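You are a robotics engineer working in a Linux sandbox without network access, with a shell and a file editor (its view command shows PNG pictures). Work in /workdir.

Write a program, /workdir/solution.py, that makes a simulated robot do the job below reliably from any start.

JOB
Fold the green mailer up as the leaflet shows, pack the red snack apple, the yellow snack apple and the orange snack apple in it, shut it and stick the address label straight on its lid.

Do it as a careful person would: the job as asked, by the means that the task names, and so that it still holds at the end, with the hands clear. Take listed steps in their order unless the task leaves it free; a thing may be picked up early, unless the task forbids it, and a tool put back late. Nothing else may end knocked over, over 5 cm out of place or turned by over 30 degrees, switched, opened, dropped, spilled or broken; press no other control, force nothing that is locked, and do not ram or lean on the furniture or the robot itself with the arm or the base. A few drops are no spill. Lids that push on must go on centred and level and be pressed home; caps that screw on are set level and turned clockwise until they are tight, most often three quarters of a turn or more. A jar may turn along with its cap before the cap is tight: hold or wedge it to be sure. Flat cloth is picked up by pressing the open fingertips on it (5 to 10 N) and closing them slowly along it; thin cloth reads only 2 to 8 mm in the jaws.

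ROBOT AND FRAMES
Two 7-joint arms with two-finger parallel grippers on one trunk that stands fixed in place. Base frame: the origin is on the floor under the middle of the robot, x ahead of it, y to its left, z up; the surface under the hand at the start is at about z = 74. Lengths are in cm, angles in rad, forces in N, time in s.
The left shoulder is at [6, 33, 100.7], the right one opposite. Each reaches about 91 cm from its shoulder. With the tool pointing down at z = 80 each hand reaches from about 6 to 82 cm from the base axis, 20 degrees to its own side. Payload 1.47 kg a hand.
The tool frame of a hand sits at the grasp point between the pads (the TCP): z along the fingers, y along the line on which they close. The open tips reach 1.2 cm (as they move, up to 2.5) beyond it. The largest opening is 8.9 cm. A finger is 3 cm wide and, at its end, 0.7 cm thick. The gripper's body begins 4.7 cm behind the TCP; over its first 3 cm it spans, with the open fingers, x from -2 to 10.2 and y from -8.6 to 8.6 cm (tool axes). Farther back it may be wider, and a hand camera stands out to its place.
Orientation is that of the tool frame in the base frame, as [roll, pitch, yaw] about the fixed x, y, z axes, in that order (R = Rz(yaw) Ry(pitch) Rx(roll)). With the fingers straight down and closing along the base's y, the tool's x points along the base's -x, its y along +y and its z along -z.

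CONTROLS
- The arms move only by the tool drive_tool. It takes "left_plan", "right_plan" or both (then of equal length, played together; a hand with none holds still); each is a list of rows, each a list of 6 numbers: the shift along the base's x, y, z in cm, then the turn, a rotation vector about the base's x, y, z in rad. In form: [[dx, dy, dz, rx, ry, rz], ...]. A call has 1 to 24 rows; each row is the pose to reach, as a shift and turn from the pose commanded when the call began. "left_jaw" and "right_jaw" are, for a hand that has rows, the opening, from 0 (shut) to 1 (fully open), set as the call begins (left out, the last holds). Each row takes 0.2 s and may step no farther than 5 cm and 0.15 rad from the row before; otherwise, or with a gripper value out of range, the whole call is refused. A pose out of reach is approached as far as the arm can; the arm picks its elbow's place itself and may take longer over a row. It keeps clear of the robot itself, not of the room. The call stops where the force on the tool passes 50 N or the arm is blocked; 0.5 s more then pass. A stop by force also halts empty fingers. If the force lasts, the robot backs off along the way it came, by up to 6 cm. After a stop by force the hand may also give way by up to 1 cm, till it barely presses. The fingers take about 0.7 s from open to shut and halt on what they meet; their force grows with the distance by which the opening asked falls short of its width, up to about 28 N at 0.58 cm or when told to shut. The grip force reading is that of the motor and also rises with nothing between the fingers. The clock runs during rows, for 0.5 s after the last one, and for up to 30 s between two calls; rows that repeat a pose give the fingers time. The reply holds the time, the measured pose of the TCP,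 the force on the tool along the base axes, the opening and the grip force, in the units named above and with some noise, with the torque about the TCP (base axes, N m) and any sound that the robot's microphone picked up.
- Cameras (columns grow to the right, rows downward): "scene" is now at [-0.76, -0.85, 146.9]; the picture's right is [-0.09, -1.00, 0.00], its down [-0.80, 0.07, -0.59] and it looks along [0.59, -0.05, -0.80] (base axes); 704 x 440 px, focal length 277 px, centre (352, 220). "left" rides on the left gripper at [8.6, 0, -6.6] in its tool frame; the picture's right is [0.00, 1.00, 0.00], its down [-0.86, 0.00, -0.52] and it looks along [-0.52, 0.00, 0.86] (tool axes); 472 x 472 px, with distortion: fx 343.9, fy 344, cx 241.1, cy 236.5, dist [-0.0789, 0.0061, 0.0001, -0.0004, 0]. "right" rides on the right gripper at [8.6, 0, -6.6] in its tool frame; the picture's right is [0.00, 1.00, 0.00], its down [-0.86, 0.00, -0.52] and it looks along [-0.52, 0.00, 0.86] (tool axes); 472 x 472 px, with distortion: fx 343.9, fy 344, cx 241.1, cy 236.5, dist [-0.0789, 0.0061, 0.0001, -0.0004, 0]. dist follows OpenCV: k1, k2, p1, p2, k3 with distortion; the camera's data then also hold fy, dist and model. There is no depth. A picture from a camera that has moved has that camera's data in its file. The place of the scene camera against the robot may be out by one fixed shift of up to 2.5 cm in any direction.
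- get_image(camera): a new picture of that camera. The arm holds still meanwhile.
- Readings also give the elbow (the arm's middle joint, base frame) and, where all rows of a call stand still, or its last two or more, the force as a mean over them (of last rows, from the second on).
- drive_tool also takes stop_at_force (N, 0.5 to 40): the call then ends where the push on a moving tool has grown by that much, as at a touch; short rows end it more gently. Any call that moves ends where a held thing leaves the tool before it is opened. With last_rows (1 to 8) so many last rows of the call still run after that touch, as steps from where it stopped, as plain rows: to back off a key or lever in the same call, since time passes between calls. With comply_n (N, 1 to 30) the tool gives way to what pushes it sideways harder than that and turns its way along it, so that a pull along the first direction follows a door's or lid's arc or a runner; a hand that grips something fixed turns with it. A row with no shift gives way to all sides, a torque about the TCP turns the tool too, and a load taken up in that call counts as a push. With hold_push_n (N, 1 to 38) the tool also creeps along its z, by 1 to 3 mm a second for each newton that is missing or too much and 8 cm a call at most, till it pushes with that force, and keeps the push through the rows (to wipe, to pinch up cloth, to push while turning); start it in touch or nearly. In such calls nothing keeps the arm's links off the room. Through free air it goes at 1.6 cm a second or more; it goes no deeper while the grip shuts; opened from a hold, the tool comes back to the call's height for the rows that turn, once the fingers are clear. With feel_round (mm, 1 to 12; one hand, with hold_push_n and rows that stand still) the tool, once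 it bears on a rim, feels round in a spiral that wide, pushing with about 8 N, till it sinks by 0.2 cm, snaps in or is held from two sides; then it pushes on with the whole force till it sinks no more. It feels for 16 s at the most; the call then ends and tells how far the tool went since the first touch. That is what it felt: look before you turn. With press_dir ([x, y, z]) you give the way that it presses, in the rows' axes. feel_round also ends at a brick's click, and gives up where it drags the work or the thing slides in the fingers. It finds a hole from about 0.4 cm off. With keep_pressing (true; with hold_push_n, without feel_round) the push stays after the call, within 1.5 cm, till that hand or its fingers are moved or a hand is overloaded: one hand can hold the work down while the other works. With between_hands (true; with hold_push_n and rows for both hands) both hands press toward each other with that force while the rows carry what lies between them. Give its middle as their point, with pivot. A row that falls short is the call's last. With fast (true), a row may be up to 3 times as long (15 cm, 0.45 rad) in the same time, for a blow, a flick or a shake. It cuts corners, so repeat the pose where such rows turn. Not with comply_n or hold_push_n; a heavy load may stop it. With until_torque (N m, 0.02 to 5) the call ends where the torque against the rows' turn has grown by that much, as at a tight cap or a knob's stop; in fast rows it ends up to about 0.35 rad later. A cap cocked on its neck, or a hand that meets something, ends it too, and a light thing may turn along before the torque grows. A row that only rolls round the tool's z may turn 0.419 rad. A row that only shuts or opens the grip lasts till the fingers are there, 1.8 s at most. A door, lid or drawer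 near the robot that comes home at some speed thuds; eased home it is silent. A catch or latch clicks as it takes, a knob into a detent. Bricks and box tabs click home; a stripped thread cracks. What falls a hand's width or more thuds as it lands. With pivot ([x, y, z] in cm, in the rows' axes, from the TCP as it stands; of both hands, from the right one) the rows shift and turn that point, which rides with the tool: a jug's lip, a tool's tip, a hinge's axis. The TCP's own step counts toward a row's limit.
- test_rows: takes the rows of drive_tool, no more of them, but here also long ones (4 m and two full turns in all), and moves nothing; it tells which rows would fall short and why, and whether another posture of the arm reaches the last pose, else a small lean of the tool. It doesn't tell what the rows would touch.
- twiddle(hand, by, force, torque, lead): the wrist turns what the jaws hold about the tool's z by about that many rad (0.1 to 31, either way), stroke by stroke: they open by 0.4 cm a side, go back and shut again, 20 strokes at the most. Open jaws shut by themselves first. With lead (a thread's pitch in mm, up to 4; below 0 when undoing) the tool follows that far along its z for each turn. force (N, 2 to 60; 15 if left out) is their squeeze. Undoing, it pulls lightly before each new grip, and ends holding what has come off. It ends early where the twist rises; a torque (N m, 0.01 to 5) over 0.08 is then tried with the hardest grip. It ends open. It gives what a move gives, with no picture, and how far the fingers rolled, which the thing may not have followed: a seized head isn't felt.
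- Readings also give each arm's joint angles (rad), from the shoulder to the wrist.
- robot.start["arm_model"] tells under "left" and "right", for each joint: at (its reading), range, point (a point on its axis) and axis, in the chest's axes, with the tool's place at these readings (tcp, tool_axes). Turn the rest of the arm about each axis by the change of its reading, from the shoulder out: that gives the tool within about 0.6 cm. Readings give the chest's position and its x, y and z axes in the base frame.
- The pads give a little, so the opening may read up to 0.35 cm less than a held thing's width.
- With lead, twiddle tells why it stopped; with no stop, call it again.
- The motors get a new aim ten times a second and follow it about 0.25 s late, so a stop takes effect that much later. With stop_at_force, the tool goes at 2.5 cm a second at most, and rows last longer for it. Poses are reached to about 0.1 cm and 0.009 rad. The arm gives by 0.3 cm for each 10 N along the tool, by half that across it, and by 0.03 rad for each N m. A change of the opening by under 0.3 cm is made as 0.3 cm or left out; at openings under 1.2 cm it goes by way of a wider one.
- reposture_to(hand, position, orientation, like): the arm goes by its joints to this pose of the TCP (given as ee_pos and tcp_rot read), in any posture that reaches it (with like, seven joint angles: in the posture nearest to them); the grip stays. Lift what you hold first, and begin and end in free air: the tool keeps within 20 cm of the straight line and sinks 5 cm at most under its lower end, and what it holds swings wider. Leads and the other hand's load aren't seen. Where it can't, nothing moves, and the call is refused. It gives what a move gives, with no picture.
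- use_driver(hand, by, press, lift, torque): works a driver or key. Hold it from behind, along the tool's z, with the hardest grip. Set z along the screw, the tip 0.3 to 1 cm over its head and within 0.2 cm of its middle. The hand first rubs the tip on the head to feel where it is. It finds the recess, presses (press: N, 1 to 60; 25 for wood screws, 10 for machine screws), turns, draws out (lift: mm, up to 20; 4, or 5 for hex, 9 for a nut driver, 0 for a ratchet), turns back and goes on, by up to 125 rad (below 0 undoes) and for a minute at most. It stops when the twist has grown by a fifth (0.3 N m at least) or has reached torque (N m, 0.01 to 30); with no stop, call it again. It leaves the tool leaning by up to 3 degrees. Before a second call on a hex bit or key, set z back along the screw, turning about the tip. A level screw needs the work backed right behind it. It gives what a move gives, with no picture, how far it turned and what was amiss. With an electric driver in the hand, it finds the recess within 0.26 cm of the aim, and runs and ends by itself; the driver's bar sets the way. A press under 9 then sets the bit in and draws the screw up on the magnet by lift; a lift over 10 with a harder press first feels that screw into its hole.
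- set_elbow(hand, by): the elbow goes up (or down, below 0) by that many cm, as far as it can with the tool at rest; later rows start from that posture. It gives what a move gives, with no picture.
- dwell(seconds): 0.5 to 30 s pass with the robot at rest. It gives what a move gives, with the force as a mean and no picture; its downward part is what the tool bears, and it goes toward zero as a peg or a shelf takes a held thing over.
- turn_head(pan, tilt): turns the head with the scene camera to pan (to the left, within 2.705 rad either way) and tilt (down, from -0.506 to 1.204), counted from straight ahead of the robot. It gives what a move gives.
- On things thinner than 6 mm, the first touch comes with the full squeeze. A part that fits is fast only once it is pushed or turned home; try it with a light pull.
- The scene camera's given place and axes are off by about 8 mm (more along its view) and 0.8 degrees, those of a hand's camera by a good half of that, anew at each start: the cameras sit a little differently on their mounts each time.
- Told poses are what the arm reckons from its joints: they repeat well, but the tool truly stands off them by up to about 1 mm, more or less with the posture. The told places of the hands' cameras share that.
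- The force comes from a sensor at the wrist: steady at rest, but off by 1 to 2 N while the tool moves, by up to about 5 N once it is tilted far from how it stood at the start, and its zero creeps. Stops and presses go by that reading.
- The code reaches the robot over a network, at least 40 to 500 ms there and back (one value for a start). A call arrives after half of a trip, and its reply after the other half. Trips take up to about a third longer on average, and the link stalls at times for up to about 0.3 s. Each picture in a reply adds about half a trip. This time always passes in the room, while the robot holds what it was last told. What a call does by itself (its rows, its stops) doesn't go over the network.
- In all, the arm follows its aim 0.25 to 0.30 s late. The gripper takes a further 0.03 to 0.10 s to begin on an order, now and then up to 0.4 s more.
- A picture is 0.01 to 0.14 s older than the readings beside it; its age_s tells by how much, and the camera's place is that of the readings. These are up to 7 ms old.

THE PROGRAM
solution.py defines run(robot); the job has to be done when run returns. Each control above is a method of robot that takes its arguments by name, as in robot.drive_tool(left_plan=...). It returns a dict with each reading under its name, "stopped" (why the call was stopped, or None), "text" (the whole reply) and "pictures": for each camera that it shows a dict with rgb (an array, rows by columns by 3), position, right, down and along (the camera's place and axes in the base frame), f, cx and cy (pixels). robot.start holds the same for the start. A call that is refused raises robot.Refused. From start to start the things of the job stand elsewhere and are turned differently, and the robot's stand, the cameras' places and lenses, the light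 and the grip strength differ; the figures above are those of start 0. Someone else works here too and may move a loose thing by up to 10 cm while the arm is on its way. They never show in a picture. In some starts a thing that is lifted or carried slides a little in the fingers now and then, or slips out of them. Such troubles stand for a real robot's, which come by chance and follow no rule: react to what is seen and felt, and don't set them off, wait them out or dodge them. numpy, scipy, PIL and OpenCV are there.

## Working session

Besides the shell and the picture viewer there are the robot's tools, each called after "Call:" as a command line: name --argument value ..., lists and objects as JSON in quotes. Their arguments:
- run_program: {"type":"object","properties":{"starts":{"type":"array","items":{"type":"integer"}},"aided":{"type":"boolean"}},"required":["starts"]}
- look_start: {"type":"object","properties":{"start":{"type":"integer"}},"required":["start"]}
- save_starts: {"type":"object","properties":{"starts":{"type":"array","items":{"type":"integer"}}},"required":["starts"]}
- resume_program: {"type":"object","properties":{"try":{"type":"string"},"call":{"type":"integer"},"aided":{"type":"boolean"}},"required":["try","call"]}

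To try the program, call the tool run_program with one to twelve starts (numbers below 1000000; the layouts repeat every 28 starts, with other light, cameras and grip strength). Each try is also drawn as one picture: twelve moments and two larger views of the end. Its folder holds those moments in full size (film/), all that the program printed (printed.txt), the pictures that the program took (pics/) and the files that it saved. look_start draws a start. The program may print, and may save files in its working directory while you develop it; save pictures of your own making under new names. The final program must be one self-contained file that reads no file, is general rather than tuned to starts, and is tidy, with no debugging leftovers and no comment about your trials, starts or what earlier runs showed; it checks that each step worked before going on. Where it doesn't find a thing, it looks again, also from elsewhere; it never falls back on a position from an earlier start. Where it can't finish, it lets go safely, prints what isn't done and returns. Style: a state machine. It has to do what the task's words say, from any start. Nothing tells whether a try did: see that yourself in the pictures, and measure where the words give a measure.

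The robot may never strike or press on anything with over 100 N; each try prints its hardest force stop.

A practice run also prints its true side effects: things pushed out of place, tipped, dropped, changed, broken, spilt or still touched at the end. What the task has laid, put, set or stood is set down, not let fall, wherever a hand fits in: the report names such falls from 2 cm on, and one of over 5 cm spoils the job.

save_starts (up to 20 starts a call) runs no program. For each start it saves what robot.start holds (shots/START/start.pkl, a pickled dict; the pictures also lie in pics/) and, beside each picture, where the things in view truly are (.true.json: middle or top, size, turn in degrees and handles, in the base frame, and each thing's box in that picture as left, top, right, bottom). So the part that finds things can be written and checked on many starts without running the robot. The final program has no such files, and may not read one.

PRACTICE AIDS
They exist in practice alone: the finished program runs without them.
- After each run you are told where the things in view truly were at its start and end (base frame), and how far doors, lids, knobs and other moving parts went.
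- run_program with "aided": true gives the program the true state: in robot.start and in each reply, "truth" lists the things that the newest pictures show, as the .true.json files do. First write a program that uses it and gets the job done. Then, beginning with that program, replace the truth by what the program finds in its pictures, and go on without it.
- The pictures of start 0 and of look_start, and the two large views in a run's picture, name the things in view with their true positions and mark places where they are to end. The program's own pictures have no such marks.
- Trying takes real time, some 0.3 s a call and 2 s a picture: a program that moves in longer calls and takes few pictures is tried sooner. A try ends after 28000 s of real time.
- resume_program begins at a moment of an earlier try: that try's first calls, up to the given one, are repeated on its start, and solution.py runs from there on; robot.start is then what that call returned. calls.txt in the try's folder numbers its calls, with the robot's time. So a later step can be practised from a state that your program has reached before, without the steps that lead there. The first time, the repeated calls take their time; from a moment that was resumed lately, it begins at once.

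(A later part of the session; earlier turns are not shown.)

```bash
cd /workdir && cat src/b_sight.py
```

```text
# ---------------------------------------------------------------- seeing

class View:
    """One picture with its camera, and the kinds of colour in it."""

    def __init__(self, camera, picture):
        self.camera = camera
        self.position = np.array(picture['position'], float)
        self.axes = np.column_stack([picture[key] for key in ('right', 'down', 'along')])
        self.focal = vec(picture['f'], picture.get('fy', picture['f']))
        self.centre = vec(picture['cx'], picture['cy']) - 0.5
        self.dist = np.array(picture.get('dist', np.zeros(5)), float)
        rgb = cv2.GaussianBlur(np.asarray(picture['rgb'], np.float32), (0, 0), 0.7) + 4
        self.shape = rgb.shape[:2]
        lowest = rgb.min(axis=2)
        grey = lowest > 0.72 * rgb.max(axis=2)
        white = np.median(rgb[grey & (lowest >= np.percentile(lowest[grey], 60))], axis=0)
        red, green, blue = np.moveaxis(rgb / white, 2, 0)
        low, high = np.minimum(np.minimum(red, green), blue), np.maximum(np.maximum(red, green), blue)
        self.level = red
        self.colours = {
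            'card': (green > 1.22 * red) & (blue > 0.58 * green) & (blue < 1.03 * green) & (green > 0.09),
            'pale': (low > 0.45) & (low > 0.76 * high),
            'dark': (high < 0.55) & (green < 1.22 * red) & (blue > 0.9 * green) & (red < 1.25 * green),
            'fruit': (red > 1.55 * blue) & (red > 1.1 * green) & (red > 0.3)}

    def place(self, mounts):
        """The camera's place and axes, corrected for how it sits on its mount."""
        error = np.array([mounts[self.camera, i] for i in range(6)])
        return self.position + self.axes @ error[:3], self.axes @ spin(error[3:])

    def project(self, points, mounts):
        position, R = self.place(mounts)
        local = (points - position) @ R
        flat = local[..., :2] / np.maximum(local[..., 2:], 0.5)
        r = np.minimum((flat ** 2).sum(axis=-1, keepdims=True), 2.0)
        k1, k2, _, _, k3 = self.dist
        return self.centre + self.focal * flat * (1 + r * (k1 + r * (k2 + r * k3)))

    def rays(self, pixels, mounts):
        position, R = self.place(mounts)
        flat = cv2.undistortPoints(((pixels - self.centre) / self.focal).reshape(-1, 1, 2), np.eye(3),
                                   self.dist * vec(1, 1, 0, 0, 1)).reshape(-1, 2)
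        rays = np.c_[flat, np.ones(len(flat))] @ R.T
        return position, rays / np.linalg.norm(rays, axis=1, keepdims=True)

    def chart(self, colour, points, mounts):
        """Whether each of a grid of points shows that colour."""
        return sample(self.colours[colour], self.project(points, mounts)) > 0.5


def sample(image, pixels):
    pixels = np.clip(pixels, -9, 9999).astype(np.float32)
    return cv2.remap(image.astype(np.float32), pixels[..., 0], pixels[..., 1], cv2.INTER_LINEAR)


def grid(xs, ys, z):
    x, y = np.meshgrid(xs, ys, indexing='ij')
    return np.stack([x, y, np.full(x.shape, float(z))], axis=-1)


def mirrored(half):
    return half + [(-x, y) for x, y in half[::-1]]


def rectangle(x0, x1, y0, y1):
    return [(x0, y0), (x1, y0), (x1, y1), (x0, y1)]


class Sheet:
    """Flat panels joined by hinges. A state gives its x, y and yaw and each hinge's angle."""

    def __init__(self, panels, height, thickness, colour):
        self.panels, self.height, self.thickness, self.colour = panels, height, thickness, colour
        self.corners, self.rims = [], []
        for _, _, _, outline in panels.values():
            corners = np.c_[outline, np.zeros(len(outline))]
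            rims = []
            for start, end in zip(corners, np.roll(corners, -1, axis=0)):
                count = max(1, round(norm(end - start) / 0.8))
                rims += [(start + (end - start) * (i + 0.5) / count, unit(end - start)) for i in range(count)]
            self.corners.append(corners)
            self.rims.append(np.array(rims))

    def frames(self, state):
        frames = {None: (rot(UP, state['yaw']), vec(state['x'], state['y'], state.get('z', self.height)))}
        for name, (parent, hinge, outward, _) in self.panels.items():
            R, shift = frames[parent]
            turn, hinge = rot(np.cross(outward, UP), state.get(name, 0)), vec(*hinge, 0)
            frames[name] = R @ turn, shift + R @ (hinge - turn @ hinge)
        return [frames[name] for name in self.panels]

    def rim(self, state):
        """Points along the panels' edges on both faces, and the edges' directions."""
        frames = self.frames(state)
        points = np.concatenate([rims[:, 0] @ R.T + shift + self.thickness / 2 * vec(-1, 1)[:, None, None] * R[:, 2]
                                 for (R, shift), rims in zip(frames, self.rims)], axis=1)
        return points, np.concatenate([rims[:, 1] @ R.T for (R, _), rims in zip(frames, self.rims)])

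    def surface(self, state):
        """Points on the panels' edges and in their middles."""
        return np.concatenate([np.r_[rims[::2, 0], corners.mean(axis=0, keepdims=True)] @ R.T + shift
                               for (R, shift), rims, corners in zip(self.frames(state), self.rims, self.corners)])

    def silhouette(self, state, view):
        mask = np.zeros(view.shape, np.uint8)
        for (R, shift), corners in zip(self.frames(state), self.corners):
            slab = corners @ R.T + shift + self.thickness / 2 * vec(-1, 1)[:, None, None] * R[:, 2]
            pixels = np.clip(view.project(slab.reshape(-1, 3), state), -2000, 2000)
            cv2.fillConvexPoly(mask, cv2.convexHull((pixels * 8).round().astype(np.int32)), 1, shift=3)
        return mask > 0

    def edges(self, state, view, background, reach):
        """Looks across the silhouette for the sheet's edge. Gives which rim points were met and where."""
        faces, directions = self.rim(state)
        pixels = view.project(faces, state)
        along = view.project(faces[0] + 0.1 * directions, state) - pixels[0]
        across = along[:, ::-1] * vec(1, -1) / (np.linalg.norm(along, axis=1, keepdims=True) + 1e-9)
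        normals, index = np.r_[across, -across], np.tile(np.arange(len(across)), 2)
        face = (((pixels[1] - pixels[0])[index] * normals).sum(axis=1) > 0).astype(int)
        start = pixels[face, index]
        covered = sample(self.silhouette(state, view), start[:, None] + normals[:, None] * vec(-2, 2, 4, 6)[:, None])
        keep = (covered[:, 0] > 0.5) & (covered[:, 1:].max(axis=1) < 0.3)
        if not keep.any():
            return np.zeros(0, int), np.zeros(0, int), np.zeros((0, 2)), np.zeros((0, 2))
        face, index, start, normals = face[keep], index[keep], start[keep], normals[keep]
        offsets = np.arange(-reach - 3, reach + 3.1, 0.5)
        lines = start[:, None] + normals[:, None] * offsets[:, None]
        level = sample(view.level, lines)
        valid = (sample(view.colours[self.colour], lines)[:, :-12] > 0.6) & (
            sample(view.colours[background], lines)[:, 12:] > 0.6)
        slope = np.abs(level[:, 7:-5] - level[:, 5:-7])
        best = (slope * valid / (1 + (offsets[6:-6] / (1.5 * reach)) ** 2)).argmax(axis=1)
        rows, near = np.arange(len(best))[:, None], np.clip(best[:, None] + np.arange(-2, 3), 0, slope.shape[1] - 1)
        weights = slope[rows, near] ** 3 + 1e-12
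        found = start + normals * ((offsets[6:-6][near] * weights).sum(axis=1) / weights.sum(axis=1))[:, None]
        met = (valid & (slope > 0.04))[rows[:, 0], best]
        return face[met], index[met], found[met], normals[met]

    def fit(self, state, spreads, views, background='pale', reaches=(14, 8, 4, 3)):
        """Adjusts the values named in spreads to the pictures. Also tells how many rim points agree."""
        names, scale = list(spreads), np.array(list(spreads.values()), float)
        first, change = np.array([state[name] for name in names], float), np.zeros(len(names))

        def adjusted(change):
            return {**state, **dict(zip(names, first + change * scale))}

        def misses(change):
            trial = adjusted(change)
            faces = self.rim(trial)[0]
            return np.concatenate([((view.project(faces[face, index], trial) - found) * normals).sum(axis=1)
                                   for view, (face, index, found, normals) in zip(views, edges)])

        for reach in reaches:
            edges = [self.edges(adjusted(change), view, background, reach) for view in views]
            miss = misses(change)
            slopes = np.column_stack([misses(change + 0.01 * step) - miss for step in np.eye(len(names))]) / 0.01
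            step = np.zeros(len(names))
            for width in np.geomspace(reach, reach / 4, 6):
                weights = 0.3 / (1 + ((miss + slopes @ step) / width) ** 2) ** 2
                step = -np.linalg.solve(slopes.T * weights @ slopes + np.eye(len(names)),
                                        slopes.T * weights @ miss + change)
            change = change + step
        return adjusted(change), int((np.abs(misses(change)) < 1.5).sum())


def mailer_panels():
    """The die-cut blank (X along the box, Y toward its lid): parent, hinge point, way outward, outline."""
    panels = {
        'base': (None, (0, 0), X, rectangle(-10.33, 10.33, -5.9, 5.9)),
        'front': ('base', (0, -5.9), -Y, rectangle(-10, 10, -12.8, -5.9)),
        'back': ('base', (0, 5.9), Y, rectangle(-10, 10, 5.9, 12.78)),
        'lid': ('back', (0, 12.78), Y, rectangle(-9.2, 9.2, 12.78, 24.27)),
        'tuck': ('lid', (0, 24.27), Y, mirrored([(8.7, 24.27), (8.7, 28.6), (8.4, 29.6), (7.7, 30.3), (6.7, 30.6)]))}
    ear = [(10, 6.1), (15.5, 6.3), (15.5, 10.9), (13.1, 12.3), (10, 12.5)]
    wing = [(9.2, 12.98), (11.5, 13.58), (13.7, 15.18), (15.2, 17.68), (15.2, 21.48), (9.2, 23.58)]
    for side in (1, -1):
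        for name, parent, hinge, outline in (
                ('outer', 'base', 10.33, rectangle(10.33, 17.23, -5.95, 5.95)),
                ('top', ('outer', side), 17.23, rectangle(17.23, 17.91, -5.95, 5.95)),
                ('inner', ('top', side), 17.91, [(17.91, -5.6), (24.55, -5.25), (24.55, 5.25), (17.91, 5.6)]),
                ('front ear', 'front', 10, [(x, -y) for x, y in ear]),
                ('back ear', 'back', 10, ear),
                ('wing', 'lid', 9.2, wing)):
            panels[name, side] = (parent, (side * hinge, 0), side * X, [(side * x, y) for x, y in outline])
    return panels


MAILER = Sheet(mailer_panels(), TABLE + 0.15, 0.3, 'card')
FEEDER_TOP = 7.5
LABEL = Sheet({'held': (None, (0, 0), X, rectangle(-5, -1.67, -5, -1.67)),
               'droop': ('held', (0, -1.67), Y, rectangle(-5, -1.67, -1.67, 5)),
               'sag': ('droop', (-1.67, 0), X, rectangle(-1.67, 5, -5, 5))}, TABLE + FEEDER_TOP, 0.02, 'pale')
FEEDER = Sheet({'block': (None, (0, 0), X, rectangle(-6, 6, -2, 8.3))}, TABLE + 3.7, 7.4, 'dark')
APPLE = 2.65


def place_of(state):
    return {key: state[key] for key in ('x', 'y', 'yaw')}


def frame_of(state):
    return Frame(state['x'], state['y'], state['yaw'])


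def placed(state, frame):
    return {**state, 'x': frame.x, 'y': frame.y, 'yaw': frame.yaw}


def grown(mask, cells):
    disc = cv2.getStructuringElement(cv2.MORPH_ELLIPSE, (2 * cells + 1, 2 * cells + 1))
    return cv2.dilate(mask.astype(np.uint8), disc) > 0


def largest_patch(mask):
    _, labels, stats, _ = cv2.connectedComponentsWithStats(mask.astype(np.uint8))
    return labels == 1 + stats[1:, 4].argmax() if len(stats) > 1 else mask


def best_match(picture, pattern_at):
    """Slides and turns a pattern over a chart. Gives the score, the cell and the angle of the best place."""
    best = (-np.inf, None, None)
    for yaw in range(-180, 180, 4):
        scores = cv2.filter2D(picture.astype(np.float32), -1, pattern_at(yaw), borderType=cv2.BORDER_CONSTANT)
        if scores.max() > best[0]:
            best = (scores.max(), np.unravel_index(scores.argmax(), scores.shape), yaw)
    return best


def stamp(outlines, yaw, half, cell):
    """Outlines turned by yaw and drawn about the middle of a small chart."""
    size = round(half / cell)
    chart = np.zeros((2 * size + 1, 2 * size + 1), np.uint8)
    for outline in outlines:
        cells = np.array(outline)[:, :2] @ rot(UP, yaw)[:2, :2].T / cell + size
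        cv2.fillPoly(chart, [(cells[:, ::-1] * 8).round().astype(np.int32)], 1, shift=3)
    return chart.astype(np.float32)


def spot_blank(view, mounts):
    """The rough place of the flat blank anywhere on the table, or None."""
    points = grid(np.arange(10, 110), np.arange(-70, 60), TABLE)
    chart = view.chart('card', points, mounts) - 0.5 * view.chart('pale', points, mounts)
    score, cell, yaw = best_match(chart, lambda yaw: stamp(MAILER.corners, yaw, 33, 1))
    return {'x': points[cell][0], 'y': points[cell][1], 'yaw': yaw} if score > 500 else None


def spot_label(view, mounts):
    """The rough place of the label on its dark feeder, or None."""
    points = grid(np.arange(22, 95, 0.5), np.arange(-25, 70, 0.5), TABLE + FEEDER_TOP)
    dark, pale = view.chart('dark', points, mounts), view.chart('pale', points, mounts)

    def pattern(yaw):
        paper = stamp([rectangle(-4.6, 4.6, -5, 4.6)], yaw, 12, 0.5)
        block = stamp([rectangle(-5.8, 5.8, -1.5, 8)], yaw, 12, 0.5) * (
            1 - stamp([rectangle(-4.9, 4.9, -5, 5)], yaw, 12, 0.5))
        return block / block.sum() - paper / paper.sum()

    score, cell, yaw = best_match(dark.astype(float) - pale, pattern)
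    trials = [LABEL.fit({**mounts, 'x': points[cell][0], 'y': points[cell][1], 'yaw': (yaw + turn) % 360 - 180},
                        {'x': 1, 'y': 1, 'yaw': 6}, [view], 'dark', (6, 4, 3))[0] for turn in (0, 90, 180, 270)]

    def likeness(state):
        block = FEEDER.silhouette(state, view) & ~LABEL.silhouette(state, view)
        return view.colours['dark'][block].sum() - view.colours['pale'][block].sum()

    return place_of(max(trials, key=likeness)) if score > 0.9 else None


def spot_apples(view, mounts):
    """The middles of the apples that stand on the table, from their round outlines."""
    mask = cv2.morphologyEx(view.colours['fruit'].astype(np.uint8), cv2.MORPH_OPEN, np.ones((3, 3), np.uint8))
    height, apples = TABLE + APPLE, []
    for contour in cv2.findContours(mask, cv2.RETR_EXTERNAL, cv2.CHAIN_APPROX_NONE)[0]:
        blob = cv2.drawContours(np.zeros_like(mask), [contour], 0, 1, -1)
        depth = cv2.distanceTransform(np.pad(blob, 1), cv2.DIST_L2, 5)[1:-1, 1:-1]
        eye, rim = view.rays(contour[:, 0].astype(float), mounts)
        while depth.max() > 4:
            row, column = np.unravel_index(depth.argmax(), depth.shape)
            ray = view.rays(vec(column, row), mounts)[1][0]
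            distance = (height - eye[2]) / min(ray[2], -0.05)
            radius = APPLE * view.focal[0] / distance
            if not 0.65 * radius < depth.max() < 1.5 * radius:
                break
            cv2.circle(depth, (int(column), int(row)), round(1.25 * radius), 0, -1)
            fit = least_squares(lambda xy: np.linalg.norm(np.cross(rim, vec(*xy, height) - eye), axis=1) - APPLE,
                                (eye + distance * ray)[:2], loss='cauchy', f_scale=0.25)
            if (np.abs(fit.fun) < 0.45).sum() > 2.2 * radius and 20 < fit.x[0] < 100 and abs(fit.x[1]) < 75:
                apples.append(fit.x)
    return apples


class Room:
    """What stays where it is: the table's edges, the leaflet on its stand and the label feeder."""

    CELL, BLUR = 0.25, 1.5
    POINTS = grid(np.arange(15, 115, CELL), np.arange(-95, 95, CELL), TABLE)

    def __init__(self, view, state, feeder, apples):
        self.feeder = frame_of(feeder)
        xs, ys = self.POINTS[:, 0, 0], self.POINTS[0, :, 1]
        pixels = view.project(self.POINTS, state)
        level = cv2.GaussianBlur(view.level, (0, 0), 0.8)
        plain = view.colours['pale'] & (np.hypot(*np.gradient(level)) < 0.02 * level)
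        covered = sample(grown(MAILER.silhouette(state, view) | FEEDER.silhouette({**state, **feeder}, view), 5),
                         pixels) > 0.5
        for apple in apples:
            covered |= np.linalg.norm(self.POINTS[..., :2] - apple, axis=-1) < 7
        plain = sample(plain, pixels) > 0.5
        top = largest_patch(grown(~grown(~(plain | covered), 4), 4))
        bare = grown(top & plain, 6) & view.chart('pale', self.POINTS, state)
        columns = np.flatnonzero((top & plain).sum(axis=0) > 60)
        front = xs[bare[:, columns].argmax(axis=0)]
        if len(columns) < 200:
            raise Trouble('the table top is not in sight')
        self.line = vec(0, np.percentile(front, 35))
        for width in (3, 1.5, 0.7):
            near = np.abs(front - self.edge(ys[columns])) < width
            self.line = np.polyfit(ys[columns][near], front[near], 1)
        depth = self.POINTS[..., 0] - self.edge(self.POINTS[..., 1])
        self.right = float(np.median(ys[bare[(xs > self.edge(0) + 12) & (xs < self.edge(0) + 36)].argmax(axis=1)]))
        clutter = ~top & (depth > 25) & (depth < 64) & (ys > self.right + 3) & (ys < ys[columns[-1]] - 10)
        leaflet = np.zeros(top.shape, np.uint8)
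        cells = cv2.findNonZero(largest_patch(grown(~grown(~clutter, 8), 8)).astype(np.uint8))
        if cells is not None:
            cv2.fillConvexPoly(leaflet, cv2.convexHull(cells), 1)
        leaflet = np.maximum.accumulate(leaflet)
        outside, inside = (cv2.distanceTransform(mask, cv2.DIST_L2, 5) for mask in (1 - leaflet, leaflet))
        self.to_leaflet = self.CELL * (outside - inside) + self.BLUR

    def edge(self, y):
        """The x of the table's front edge."""
        return np.polyval(self.line, y)

    def clearance(self, points):
        """How near the points come to the feeder or to the leaflet, which leans back."""
        beyond = np.abs(self.feeder.local(points) - vec(0, 3.15, 0)) - vec(6, 5.15, FEEDER_TOP)
        height = points[:, 2:] - TABLE
        cells = ((points[:, :2] - height * vec(0.35, 0) - self.POINTS[0, 0, :2]) / self.CELL).astype(int)
        cells = np.clip(cells, 0, np.array(self.to_leaflet.shape) - 1)
        return min(np.linalg.norm(np.maximum(beyond, 0), axis=1).min(), self.to_leaflet[tuple(cells.T)].min())


class Eyes:
    """The cameras, and what they have shown of the mailer."""

    CAMERAS = {'scene': 1.0, 'left': 0.6, 'right': 0.6}

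    def __init__(self, robot):
        self.robot, self.views, self.backdrop = robot, [], False
        self.state = {(camera, i): 0.0 for camera in self.CAMERAS for i in range(6)}

    @property
    def box(self):
        return frame_of(self.state)

    def view(self, camera):
        return View(camera, self.robot.get_image(camera=camera)['pictures'][camera])

    def calibrate(self, views):
        """Finds the flat blank and the errors of the cameras' mounts together."""
        spreads = {'x': 3, 'y': 3, 'yaw': 5}
        for camera, scale in self.CAMERAS.items():
            spreads.update({(camera, i): scale * spread for i, spread in enumerate((0.6, 0.6, 1.2) + 3 * (0.014,))})
        state, count = MAILER.fit(self.state, spreads, views, reaches=(30, 20, 14, 8, 4, 3, 3))
        if min(MAILER.fit(state, {'x': 0.01}, [view], reaches=(3,))[1] for view in views) < 35:
            raise Trouble('the pictures of the blank do not agree')
        self.state = state
        self.backdrop = grown(views[0].colours['card'], 2) & ~grown(MAILER.silhouette(state, views[0]), 6)

    def stray(self, state):
        """The share of the card in the scene picture that lies outside the mailer's outline."""
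        card = self.views[0].colours['card'] & ~self.backdrop
        return (card & ~grown(MAILER.silhouette(state, self.views[0]), 3)).sum() / max(card.sum(), 1)

    def track(self, *arms, **hinges):
        """Looks with the head and these arms, and brings the mailer's place and the named hinges up to date."""
        self.views = [self.view(camera) for camera in ('scene', *(arm.name for arm in arms))]
        spreads = {'x': 1.5, 'y': 1.5, 'yaw': 4, **hinges}
        state, count = MAILER.fit(self.state, spreads, self.views)
        if count < 50 or self.stray(state) > 0.04:
            trials = [MAILER.fit(placed(self.state, Frame(*(vec(self.box.x, self.box.y, self.box.yaw) + step))),
                                 {'x': 5, 'y': 5, 'yaw': 12, **hinges}, self.views[:1], reaches=(20, 14, 8))[0]
                      for step in itertools.product((-7, 0, 7), (-7, 0, 7), (-20, 0, 20))]
            state, count = MAILER.fit(min([state, *trials], key=self.mismatch), spreads, self.views)
        if count < 50 or self.stray(state) > 0.15:
            raise Trouble('the mailer does not look as expected')
        self.state = state
        return self.box

    def mismatch(self, state):
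        """How many pixels of the last pictures speak against a state, as a share of the mailer's own."""
        total = 0
        for view in self.views:
            drawn = MAILER.silhouette(state, view)
            card = view.colours['card'] & ~self.backdrop if view.camera == 'scene' else view.colours['card']
            total += ((drawn & view.colours['pale']).sum() + (card & ~drawn).sum()) / max(card.sum(), 2000)
        return total

    def angle(self, hinge, choices):
        """The angle of a hinge that suits the last pictures best; in doubt, the one believed so far."""
        believed = self.state.get(hinge, 0)
        self.state[hinge] = min([believed, *choices], key=lambda angle: self.mismatch(
            {**self.state, hinge: angle}) + 4e-5 * abs(angle - believed))
        return self.state[hinge]
```

```bash
cd /workdir && cat src/c_moves.py
```

```text
# ---------------------------------------------------------------- the moves
# They are written for the right hand in the mailer's frame, and mirrored for the left.

FRONT_HINGE, BACK_HINGE, LID_HINGE = vec(0, -5.9, 0.15), vec(0, 5.9, 0.15), vec(0, 5.9, 7.03)
WALL, LID = 6.88, 11.49


def ray(degrees, end=1):
    """The direction of the back wall, or of the front wall (end -1), raised by that angle."""
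    return vec(0, end * cos(degrees), sin(degrees))


def lid_axes(opening):
    """The directions along the lid from its hinge and out of its top."""
    return ray(opening, -1), ray(opening + 90, -1)


def lookout(hand, box):
    """Beside the box and above it, with the camera on it."""
    hand.travel(box.side(hand.side).tip((18, -3, 17), -UP, X), gap=0)


# The flat blank slides between two shut fingers set into opposite notches of its outline.

NOTCHES = {'wing': (vec(12.9, 13.2), vec(2.4, 0.6)),
           'tuck': (vec(10.3, 25.05), vec(1.3, 1.0)),
           'flap': (vec(17.1, -6.75), vec(1.3, -1.3))}
CAGES = [(('wing', 1), ('wing', -1)), (('tuck', 1), ('flap', -1)), (('tuck', -1), ('flap', 1))]
Finger = collections.namedtuple('Finger', 'arm notch side camera')


def in_notch(finger, blank, out=0.0, height=0.0):
    F, (seat, way_out) = blank.side(finger.side), NOTCHES[finger.notch]
    away = (F.point(*seat, 0) - finger.arm.shoulder)[:2]
    lean = np.clip((norm(away) - 68) / 0.42, 0, 14) * (finger.notch == 'wing') * (unit(away) @ F.R[:2, 1] > 0.7)
    return F.tip((*(seat + out * way_out), height + 0.05 + 0.7 * sin(lean)), (0, sin(lean), -cos(lean)),
                 finger.camera * X)


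# The back wall: tipping the blank over the table's edge lifts its far end for a finger to get under.

def under_tuck(F, angle, gap, x=6.0, radius=22.0):
    tilt, lean = np.interp(angle, (6, 30, 80, 120), (25, 0, 0, -30)), np.interp(angle, (20, 85), (-15, 25))
    along, normal = ray(min(angle, 100)), ray(min(angle, 100) + 90)
    fingers = (-X * cos(lean) - along * sin(lean)) * cos(tilt) - normal * sin(tilt)
    point = BACK_HINGE + x * X + (radius + (x - 6) * sin(lean)) * ray(angle) - 0.15 * normal
    return F.tip(point, fingers, along, gap, -normal)


def poise_at_tuck(hand, helper, blank):
    F = blank.side(hand.side)
    hand.travel(under_tuck(F, 6, OPEN, 14) + 12 * UP, gap=OPEN)
    helper.travel(F.tip((-7, -13.3, 8), -UP, -Y), gap=0)


def get_under_tuck(hand, helper, blank, overhang):
    F = blank.side(hand.side)
    hand.move(under_tuck(F, 6, OPEN, 14))
    helper.move(F.tip((-7, -13.3, 0.6), -UP, -Y))
    helper.move(F.tip((-7, -13.3, 0.3 - (overhang - 0.8) * sin(15.5)), -UP, -Y), step=0.3)
    hand.move(under_tuck(F, 6, OPEN))
    helper.move(F.tip((-7, -13.3, 1.5), -UP, -Y), step=0.5)
    helper.move(F.tip((-7, -13.3, 4), -UP, -Y))


def sweep_back_wall(hand, helper, blank):
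    F = blank.side(hand.side)
    pin = F.touch((-8, -3, 0.3), UP, (0.25, 0.55, -0.79), -Y)
    helper.travel(pin + 3 * UP)
    helper.press(pin, 17)
    hand.move(*[under_tuck(F, angle, OPEN) for angle in range(10, 41, 5)])
    hand.move(*[under_tuck(F, angle, 5) for angle in range(45, 130, 4)], gap=5)
    hand.move(*[under_tuck(F, angle, 5) for angle in range(124, 60, -7)], under_tuck(F, 58, 5, 13, 25),
              under_tuck(F, 62, 5, 20, 25))
    helper.move(pin + 3 * UP, pin + F.along(-4, 0, 10))


# The front wall overhangs the table's edge. It is folded nearly flat, as it springs back by half.

def pin_base(helper, blank):
    F = blank.side(helper.side)
    pin = F.touch((-0.5, 4.3, 0.3), UP, (-0.6, 0, -1), X)
    helper.travel(pin + 9 * UP, F.point(16, 2, 20), gap=0)
    helper.press(pin, 14)


def fold_front_wall(hand, helper, blank):
    F, fingers = blank.side(hand.side), vec(-0.25, sin(18), -cos(18))

    def on_wall(angle):
        return FRONT_HINGE + 3.2 * X + 5.4 * ray(angle, -1) + 0.15 * ray(angle - 90, -1)

    def ramp(*point):
        return F.tip(vec(*point) - 1.5 * axes(fingers, Y)[:, 0], fingers, Y)

    def over(angle):
        return F.touch(on_wall(angle) - 0.7 * Y, UP, (-0.55, 0, -1), X)

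    hand.travel(ramp(3.2, -13.5, 9))
    hand.move(ramp(3.2, -13.5, -3), ramp(3.2, -12.55, -3))
    hand.move(ramp(3.2, -11.4, 0.6), ramp(3.2, -10, 3), *[ramp(*on_wall(a)) for a in range(55, 116, 6)], step=0.7)
    hand.move(*[ramp(*on_wall(angle)) for angle in (95, 75, 55)], ramp(3.2, -11.5, 6.5), step=1.5)
    hand.travel(over(50) + F.along(0, -1.5, 2))
    idle = hand.force[2]
    hand.move(*[over(angle) for angle in (*range(50, 171, 5), 173)], step=1)
    hand.bear(idle + 26)
    hand.move(*[over(angle) for angle in range(166, 59, -10)], over(55) + F.along(0, -1, 6), step=1.5)
    helper.move(helper.aim + 3 * UP, helper.aim + F.along(-6, -2, 12), helper.aim + F.along(-16, -5, 16))


# From now on one hand holds the mailer by a corner of its lid while the other works.

def lid_grip(hand, box, back, lid):
    along = ray(back + lid)
    return box.side(hand.side).tip(BACK_HINGE + WALL * ray(back) + 7 * X + 9.9 * along,
                                   -X * sin(72) - along * cos(72), along)


def poise_at_lid(hand, box, back, lid):
    hand.travel(lid_grip(hand, box, back, lid).back(11) + 2 * UP, gap=7)


def grip_lid(hand, box, back, lid):
    grip = lid_grip(hand, box, back, lid)
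    hand.move(grip.back(7), grip)
    hand.grip(0)


def leave_lid(hand):
    hand.grip(4)
    hand.move(hand.aim.back(9), hand.aim.back(13) + 3 * UP)


def stand_back_wall(holder, box, back, lid):
    """Brings the back wall upright, presses the base down and keeps the lid out of the side flap's way."""
    idle = holder.force[2]
    holder.move(*[lid_grip(holder, box, back + share * (89 - back), lid + share * (8 - lid))
                  for share in np.linspace(0, 1, 7)[1:]], step=1.5)
    holder.bear(idle + 10)
    hinge = box.point(*(BACK_HINGE + WALL * ray(89)))
    holder.move(holder.aim.turned(hinge, rot(box.along(1, 0, 0), -6)), turn=0.04)


def low(F, *point):
    """The shut fingers reaching in from the side."""
    return F.tip(point, (-sin(53), 0.12, -cos(53)), -Y)


def on_flap(F, hinge, along, outward, fingers, off):
    """The side of the shut fingertips against the outer face of a panel."""
    R = axes(fingers, -Y)
    half = 1.5 * abs(R[:, 0] @ outward) + 0.7 * abs(R[:, 1] @ outward)
    return F.tip(hinge + along + (0.15 + half + off) * outward, fingers, -Y)


def on_ear(F, end, wall, ear, off=0.0):
    normal = ray(wall + 90, end)
    rise = np.interp(ear, (0, 45), (3.2, 3.8)) if end > 0 else 2.0
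    skew = 0.0 if end > 0 else np.interp(ear, (40, 130), (0, -0.15))
    return on_flap(F, vec(10, 5.9 * end, 0.15) + rise * ray(wall, end), 3.8 * (X * cos(ear) + normal * sin(ear)),
                   X * sin(ear) - normal * cos(ear), vec(-sin(53), skew, -cos(53)), off)


def flatten(hand, pose_at, squeeze):
    """Folds an ear or a wing flat against its panel, so that it springs back to a right angle."""
    hand.move(*[pose_at(angle) for angle in (*range(0, 166, 15), 177)], step=1.4)
    hand.move(pose_at(180, -squeeze), step=0.4, stop_at_force=5)
    hand.move(*[pose_at(angle) for angle in (165, 140, 115, 90, 70)])


def fold_ears(hand, box, back):
    F = box.side(hand.side)
    hand.travel(low(F, 17, -13, 12), gap=0)
    hand.move(low(F, 13, -12.8, 2.2), low(F, 13.2, -9, 2.2))
    flatten(hand, functools.partial(on_ear, F, -1, 90), 0.6)
    hand.move(low(F, 18, -1, 6), low(F, 18.5, 11.5, 4.5), low(F, 13.6, 11.2, 1.4))
    flatten(hand, functools.partial(on_ear, F, 1, back), 0.3)
    hand.move(low(F, 19, 2, 8), low(F, 20, -2, 14))


def nudge_front_wall(hand, box, angle):
    F = box.side(hand.side)
    hand.travel(low(F, 14, -11, 12), gap=0)
    hand.move(low(F, 7, -10.5, 5.5))
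    hand.move(low(F, 7, -7.55 - 5.35 * sin(90 - angle), 5.5), step=0.6)
    hand.move(low(F, 7, -10.5, 5.5), low(F, 15, -11, 14))


def raise_side(hand, holder, box, station, back, lid):
    """Gets under the side flap while the holder lifts the box, and curls it over the ears."""
    F, grip = box.side(hand.side), lid_grip(holder, station, back, lid)
    hand.travel(low(F, 26.5, 0, 11), gap=0)
    holder.move(grip + 4 * UP, step=1.5)
    hand.move(low(F, 26.5, 0, 1), low(F, 23.6, 0, 1))
    holder.move(grip, step=1.5)
    stand_back_wall(holder, station, back, lid)
    arc = [(10.75 + radius * cos(angle), 0.15 + radius * sin(angle)) for radius, angle in (
        (12.9, 15), (12.8, 27), (12.4, 38), (12, 50), (12, 62), (12, 74), (12, 83), (12, 88.5))]
    hand.move(*[low(F, x, -1, z) for x, z in arc + [(10, 12.2), (8.3, 11.6), (6.5, 9.9), (5.7, 8.3)]], step=1.4)
    hand.move(low(F, 5.7, -1, 6.3), step=1, stop_at_force=15)
    hand.move(low(F, 6.5, -1.5, 11), low(F, 11, -1.5, 15), low(F, 18, -1.5, 17))


def latch_side(hand, box):
    """Rolls the side flap down inside the box with one finger and squeezes the double wall home."""
    F = box.side(hand.side)

    def straddle(x, z, gap):
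        return F.tip((x, -1, z), -UP, -Y, gap, -X)

    hand.travel(straddle(18, 17, 6.5), gap=6.5)
    hand.move(straddle(16, 10.5, 6.5), straddle(12, 9.8, 6.5))
    hand.move(*[straddle(x, z, 6.5) for x, z in ((9.2, 9.4), (7.2, 8.2), (6.1, 6.4), (6, 5.3))], step=1)
    for gap, z in ((5.5, 4.4), (4.7, 3.4), (4.0, 2.2), (3.8, 0.9)):
        hand.move(straddle(10.7 - gap, z, gap), gap=gap, step=0.7)
    for gap in (3.0, 2.3, 1.6):
        hand.move(straddle(10.6 - gap, 0.9, gap), gap=gap)
    hand.move(straddle(10, 0.9, 0), gap=0)
    thickness = hand.gap
    hand.grip(4)
    hand.move(hand.aim + 10 * UP, hand.aim + F.along(8, -3, 16))
    return thickness


# The apples.

SLOTS = [(-4.4, 2.0), (3.8, 2.0), (-0.3, -1.9)]


def around_apple(centre, R, off=0.0):
    return Pose(centre + R[:, 2] * (0.9 - tip_reach(2 * APPLE)) + off * R[:, 0], R)


def slot_pose(box, slot):
    x, y = slot
    R = axes(box.along(0.05 * x, 0.17 if y > 0 else 0.06, -1), box.along(0, -1, 0))
    return around_apple(box.point(x, y, APPLE + 0.3), R, 0.6 * (y < 0))


# The lid: its wings, its tuck flap and its own hinge are creased first.

def on_wing(F, angle, off=0.0):
    fingers = vec(-sin(60), np.interp(angle, (40, 130), (0, 0.15)), -cos(60))
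    along = np.interp(angle, (0, 90, 180), (4.8, 4.0, 4.8)) * vec(cos(angle), -sin(angle), 0)
    return on_flap(F, LID_HINGE + vec(9.2, 0, 5.8), along, vec(sin(angle), cos(angle), 0), fingers, off)


def fold_wing(hand, box):
    F = box.side(hand.side)
    hand.travel(on_wing(F, 0, 2) + F.along(6, 0, 3), gap=0)
    hand.move(on_wing(F, 0, 2), on_wing(F, 0, 0.5))
    flatten(hand, functools.partial(on_wing, F), 0.3)
    hand.move(on_wing(F, 70) + F.along(5, 0, 2))


def wing_grip(F, opening, x=6.2, gap=0.6, behind=0.0):
    along, normal = lid_axes(opening)
    return F.tip(LID_HINGE + x * X + 8 * along + (0.15 + behind) * normal, -X * sin(80) - along * cos(80), -along,
                 gap, normal)


def grip_wing(hand, box):
    """Pinches the folded wing flat against the upright lid."""
    F = box.side(hand.side)
    hand.travel(wing_grip(F, 90, 15, 5.4, 0.8) + 2 * UP, gap=5.4)
    hand.move(wing_grip(F, 90, 11, 5.4, 0.8), wing_grip(F, 90, 6.2, 5.4, 0.8), step=1.3)
    for gap in (4.2, 3.0, 1.8):
        hand.move(wing_grip(F, 90, 6.2, gap, 0.3), gap=gap)
    hand.move(wing_grip(F, 90), gap=0)


def fold_tuck(hand, box):
    F = box.side(hand.side)

    def on_tuck(angle, off=0.0):
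        along, normal = lid_axes(90 - angle)
        point = LID_HINGE + vec(3.5, 0, LID) + np.interp(angle, (0, 60), (5.0, 4.6)) * along + (0.15 + off) * normal
        return F.touch(point, normal, (-sin(45), -0.1, -cos(45)), Y)

    hand.travel(on_tuck(0, 2) + F.along(3, 0, 5), F.point(17, 3, 27))
    hand.move(on_tuck(0, 2), on_tuck(0, 0.5))
    hand.move(*[on_tuck(angle) for angle in (*range(0, 91, 15), 103, 115)], step=1.4)
    hand.move(*[on_tuck(angle) for angle in (90, 65, 40)], on_tuck(40) + F.along(12, 0, 4))


def crease_lid(hand, box):
    F = box.side(hand.side)
    hand.move(*[wing_grip(F, opening) for opening in (*range(80, 29, -10), 40, 50, 60)], step=1.2)
    for gap in (1.8, 3.0, 4.0):
        hand.move(wing_grip(F, 60, 6.2, gap, 0.4), gap=gap)
    hand.move(wing_grip(F, 60, 14, 4.0, 0.4), wing_grip(F, 60, 18, 4.0, 0.4) + 5 * UP, step=2)


def shut_lid(hand, helper, box):
    """One finger bears on the lid and the other steers the tuck flap in, while the helper backs the box."""
    F, gap = box.side(hand.side), 7.0

    def backstop(off):
        return box.side(helper.side).touch((1, 6.15 + off, 5.4), Y, (-0.8, -0.35, -0.5), Y)

    def on_tuck(opening, tuck, radius):
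        along, normal = lid_axes(opening - tuck)
        return LID_HINGE + LID * lid_axes(opening)[0] + radius * along + 0.15 * normal

    def cap(opening, tuck, sink=0.0):
        far, near = [(on_tuck(opening, tuck, radius) + gap * Y - LID_HINGE) @ lid_axes(opening)[1] - 0.15
                     for radius in (5.6, 4.6)]
        radius = min(4.6, 5.6 + far / (near - far)) if tuck > 80 else 4.6
        return F.tip(on_tuck(opening, tuck, radius) + X - sink * UP, -UP, X, gap, -Y)

    def thumb(opening, sink):
        return F.tip(LID_HINGE + X + 4.6 * lid_axes(opening)[0] + (0.17 - sink) * UP, -UP, X, 8.5, Y)

    helper.travel(backstop(4) + F.along(-5, 0, 9), gap=0)
    helper.move(backstop(2), backstop(0))
    hand.travel(cap(62, 50) + 5 * UP, F.point(16, -2, 24), gap=gap)
    hand.move(cap(62, 50), cap(55, 62), cap(47, 70), cap(42, 82), cap(41, 94), cap(41, 105), cap(38, 114, 0.1), step=1.2)
    hand.move(cap(32, 113, 0.3), cap(25, 109, 0.5), cap(19, 105, 0.6), step=0.7)
    hand.move(thumb(17, 0.5), gap=8.5, step=0.3)
    hand.move(thumb(9, 0.5), thumb(2, 0.5), step=0.3)
    hand.move(hand.aim + 2.5 * UP, F.tip((1, -3.8, 10.5), -UP, X, 8.5, Y))
    hand.move(F.tip((1, -3.8, 6.3), -UP, X, 8.5, Y), step=0.3, stop_at_force=8)
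    hand.move(hand.aim + 4 * UP, hand.aim + F.along(6, 0, 10))
    helper.move(backstop(3) + F.along(-3, 0, 8), backstop(3) + F.along(-12, -3, 12))


# The label is peeled off by a front corner and rolled onto the lid from its far edge.

LID_TOP = 7.2
Pinch = collections.namedtuple('Pinch', 'heading camera')


def label_grip(label, pinch, bend=30):
    along = ray(-bend)
    point = vec(-2.7, -1.7, FEEDER_TOP) - (1.3 + 1.5 * sin(pinch.heading)) * along
    return label.tip(point, X * sin(pinch.heading) + along * cos(pinch.heading),
                     pinch.camera * (X * cos(pinch.heading) - along * sin(pinch.heading)))


def poise_at_label(hand, label, pinch):
    hand.travel(label_grip(label, pinch) + label.along(-2, -6, 8), gap=4.4)


def peel_label(hand, label, pinch):
    grip = label_grip(label, pinch)
    hand.move(grip + label.along(-1, -4, 2.5), grip + label.along(0, -3, 1.2))
    hand.move(grip, step=1)
    hand.grip(0)
    hand.move(grip + label.along(1.5, 1, 2.5), step=0.35, stop_at_force=20)
    hand.move(grip + label.along(2, 0, 13))


def label_over(spot, pinch, swing, bend):
    return label_grip(spot, pinch, bend) + spot.along(0, 7.5 * (1 - cos(swing)), 7.5 * sin(swing) - 0.15)


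def lay_label(hand, helper, spot, pinch):
    def dab(x, y):
        helper.move(spot.tip((x, y, LID_TOP + 0.7), -UP, X), step=2)
        helper.move(spot.tip((x, y, LID_TOP - 1), -UP, X), step=0.25, stop_at_force=3)

    hand.move(label_over(spot, pinch, 36, 18) + 1.5 * UP)
    hand.move(*[label_over(spot, pinch, *step) for step in ((36, 18), (30, 20), (22, 24), (14, 28), (7, 33), (1, 36))],
              step=0.4)
    helper.travel(spot.tip((3.3, 3.3, LID_TOP + 5), -UP, X), gap=0)
    dab(3.3, 3.3)
    hand.grip(1.6)
    hand.move(hand.aim + spot.along(-2, -2.5, 1.2), step=0.8)
    hand.move(hand.aim + spot.along(-10, -3, 12))
    for x, y in ((0, 3.3), (-3.3, 3.3), (-3.3, 0), (0, 0), (3.3, 0), (3.3, -3.3), (0, -3.3), (-3.3, -3.3)):
        helper.move(helper.aim + 0.9 * UP)
        dab(x, y)
    helper.move(helper.aim + 3 * UP, helper.aim + spot.along(10, 0, 14))
```

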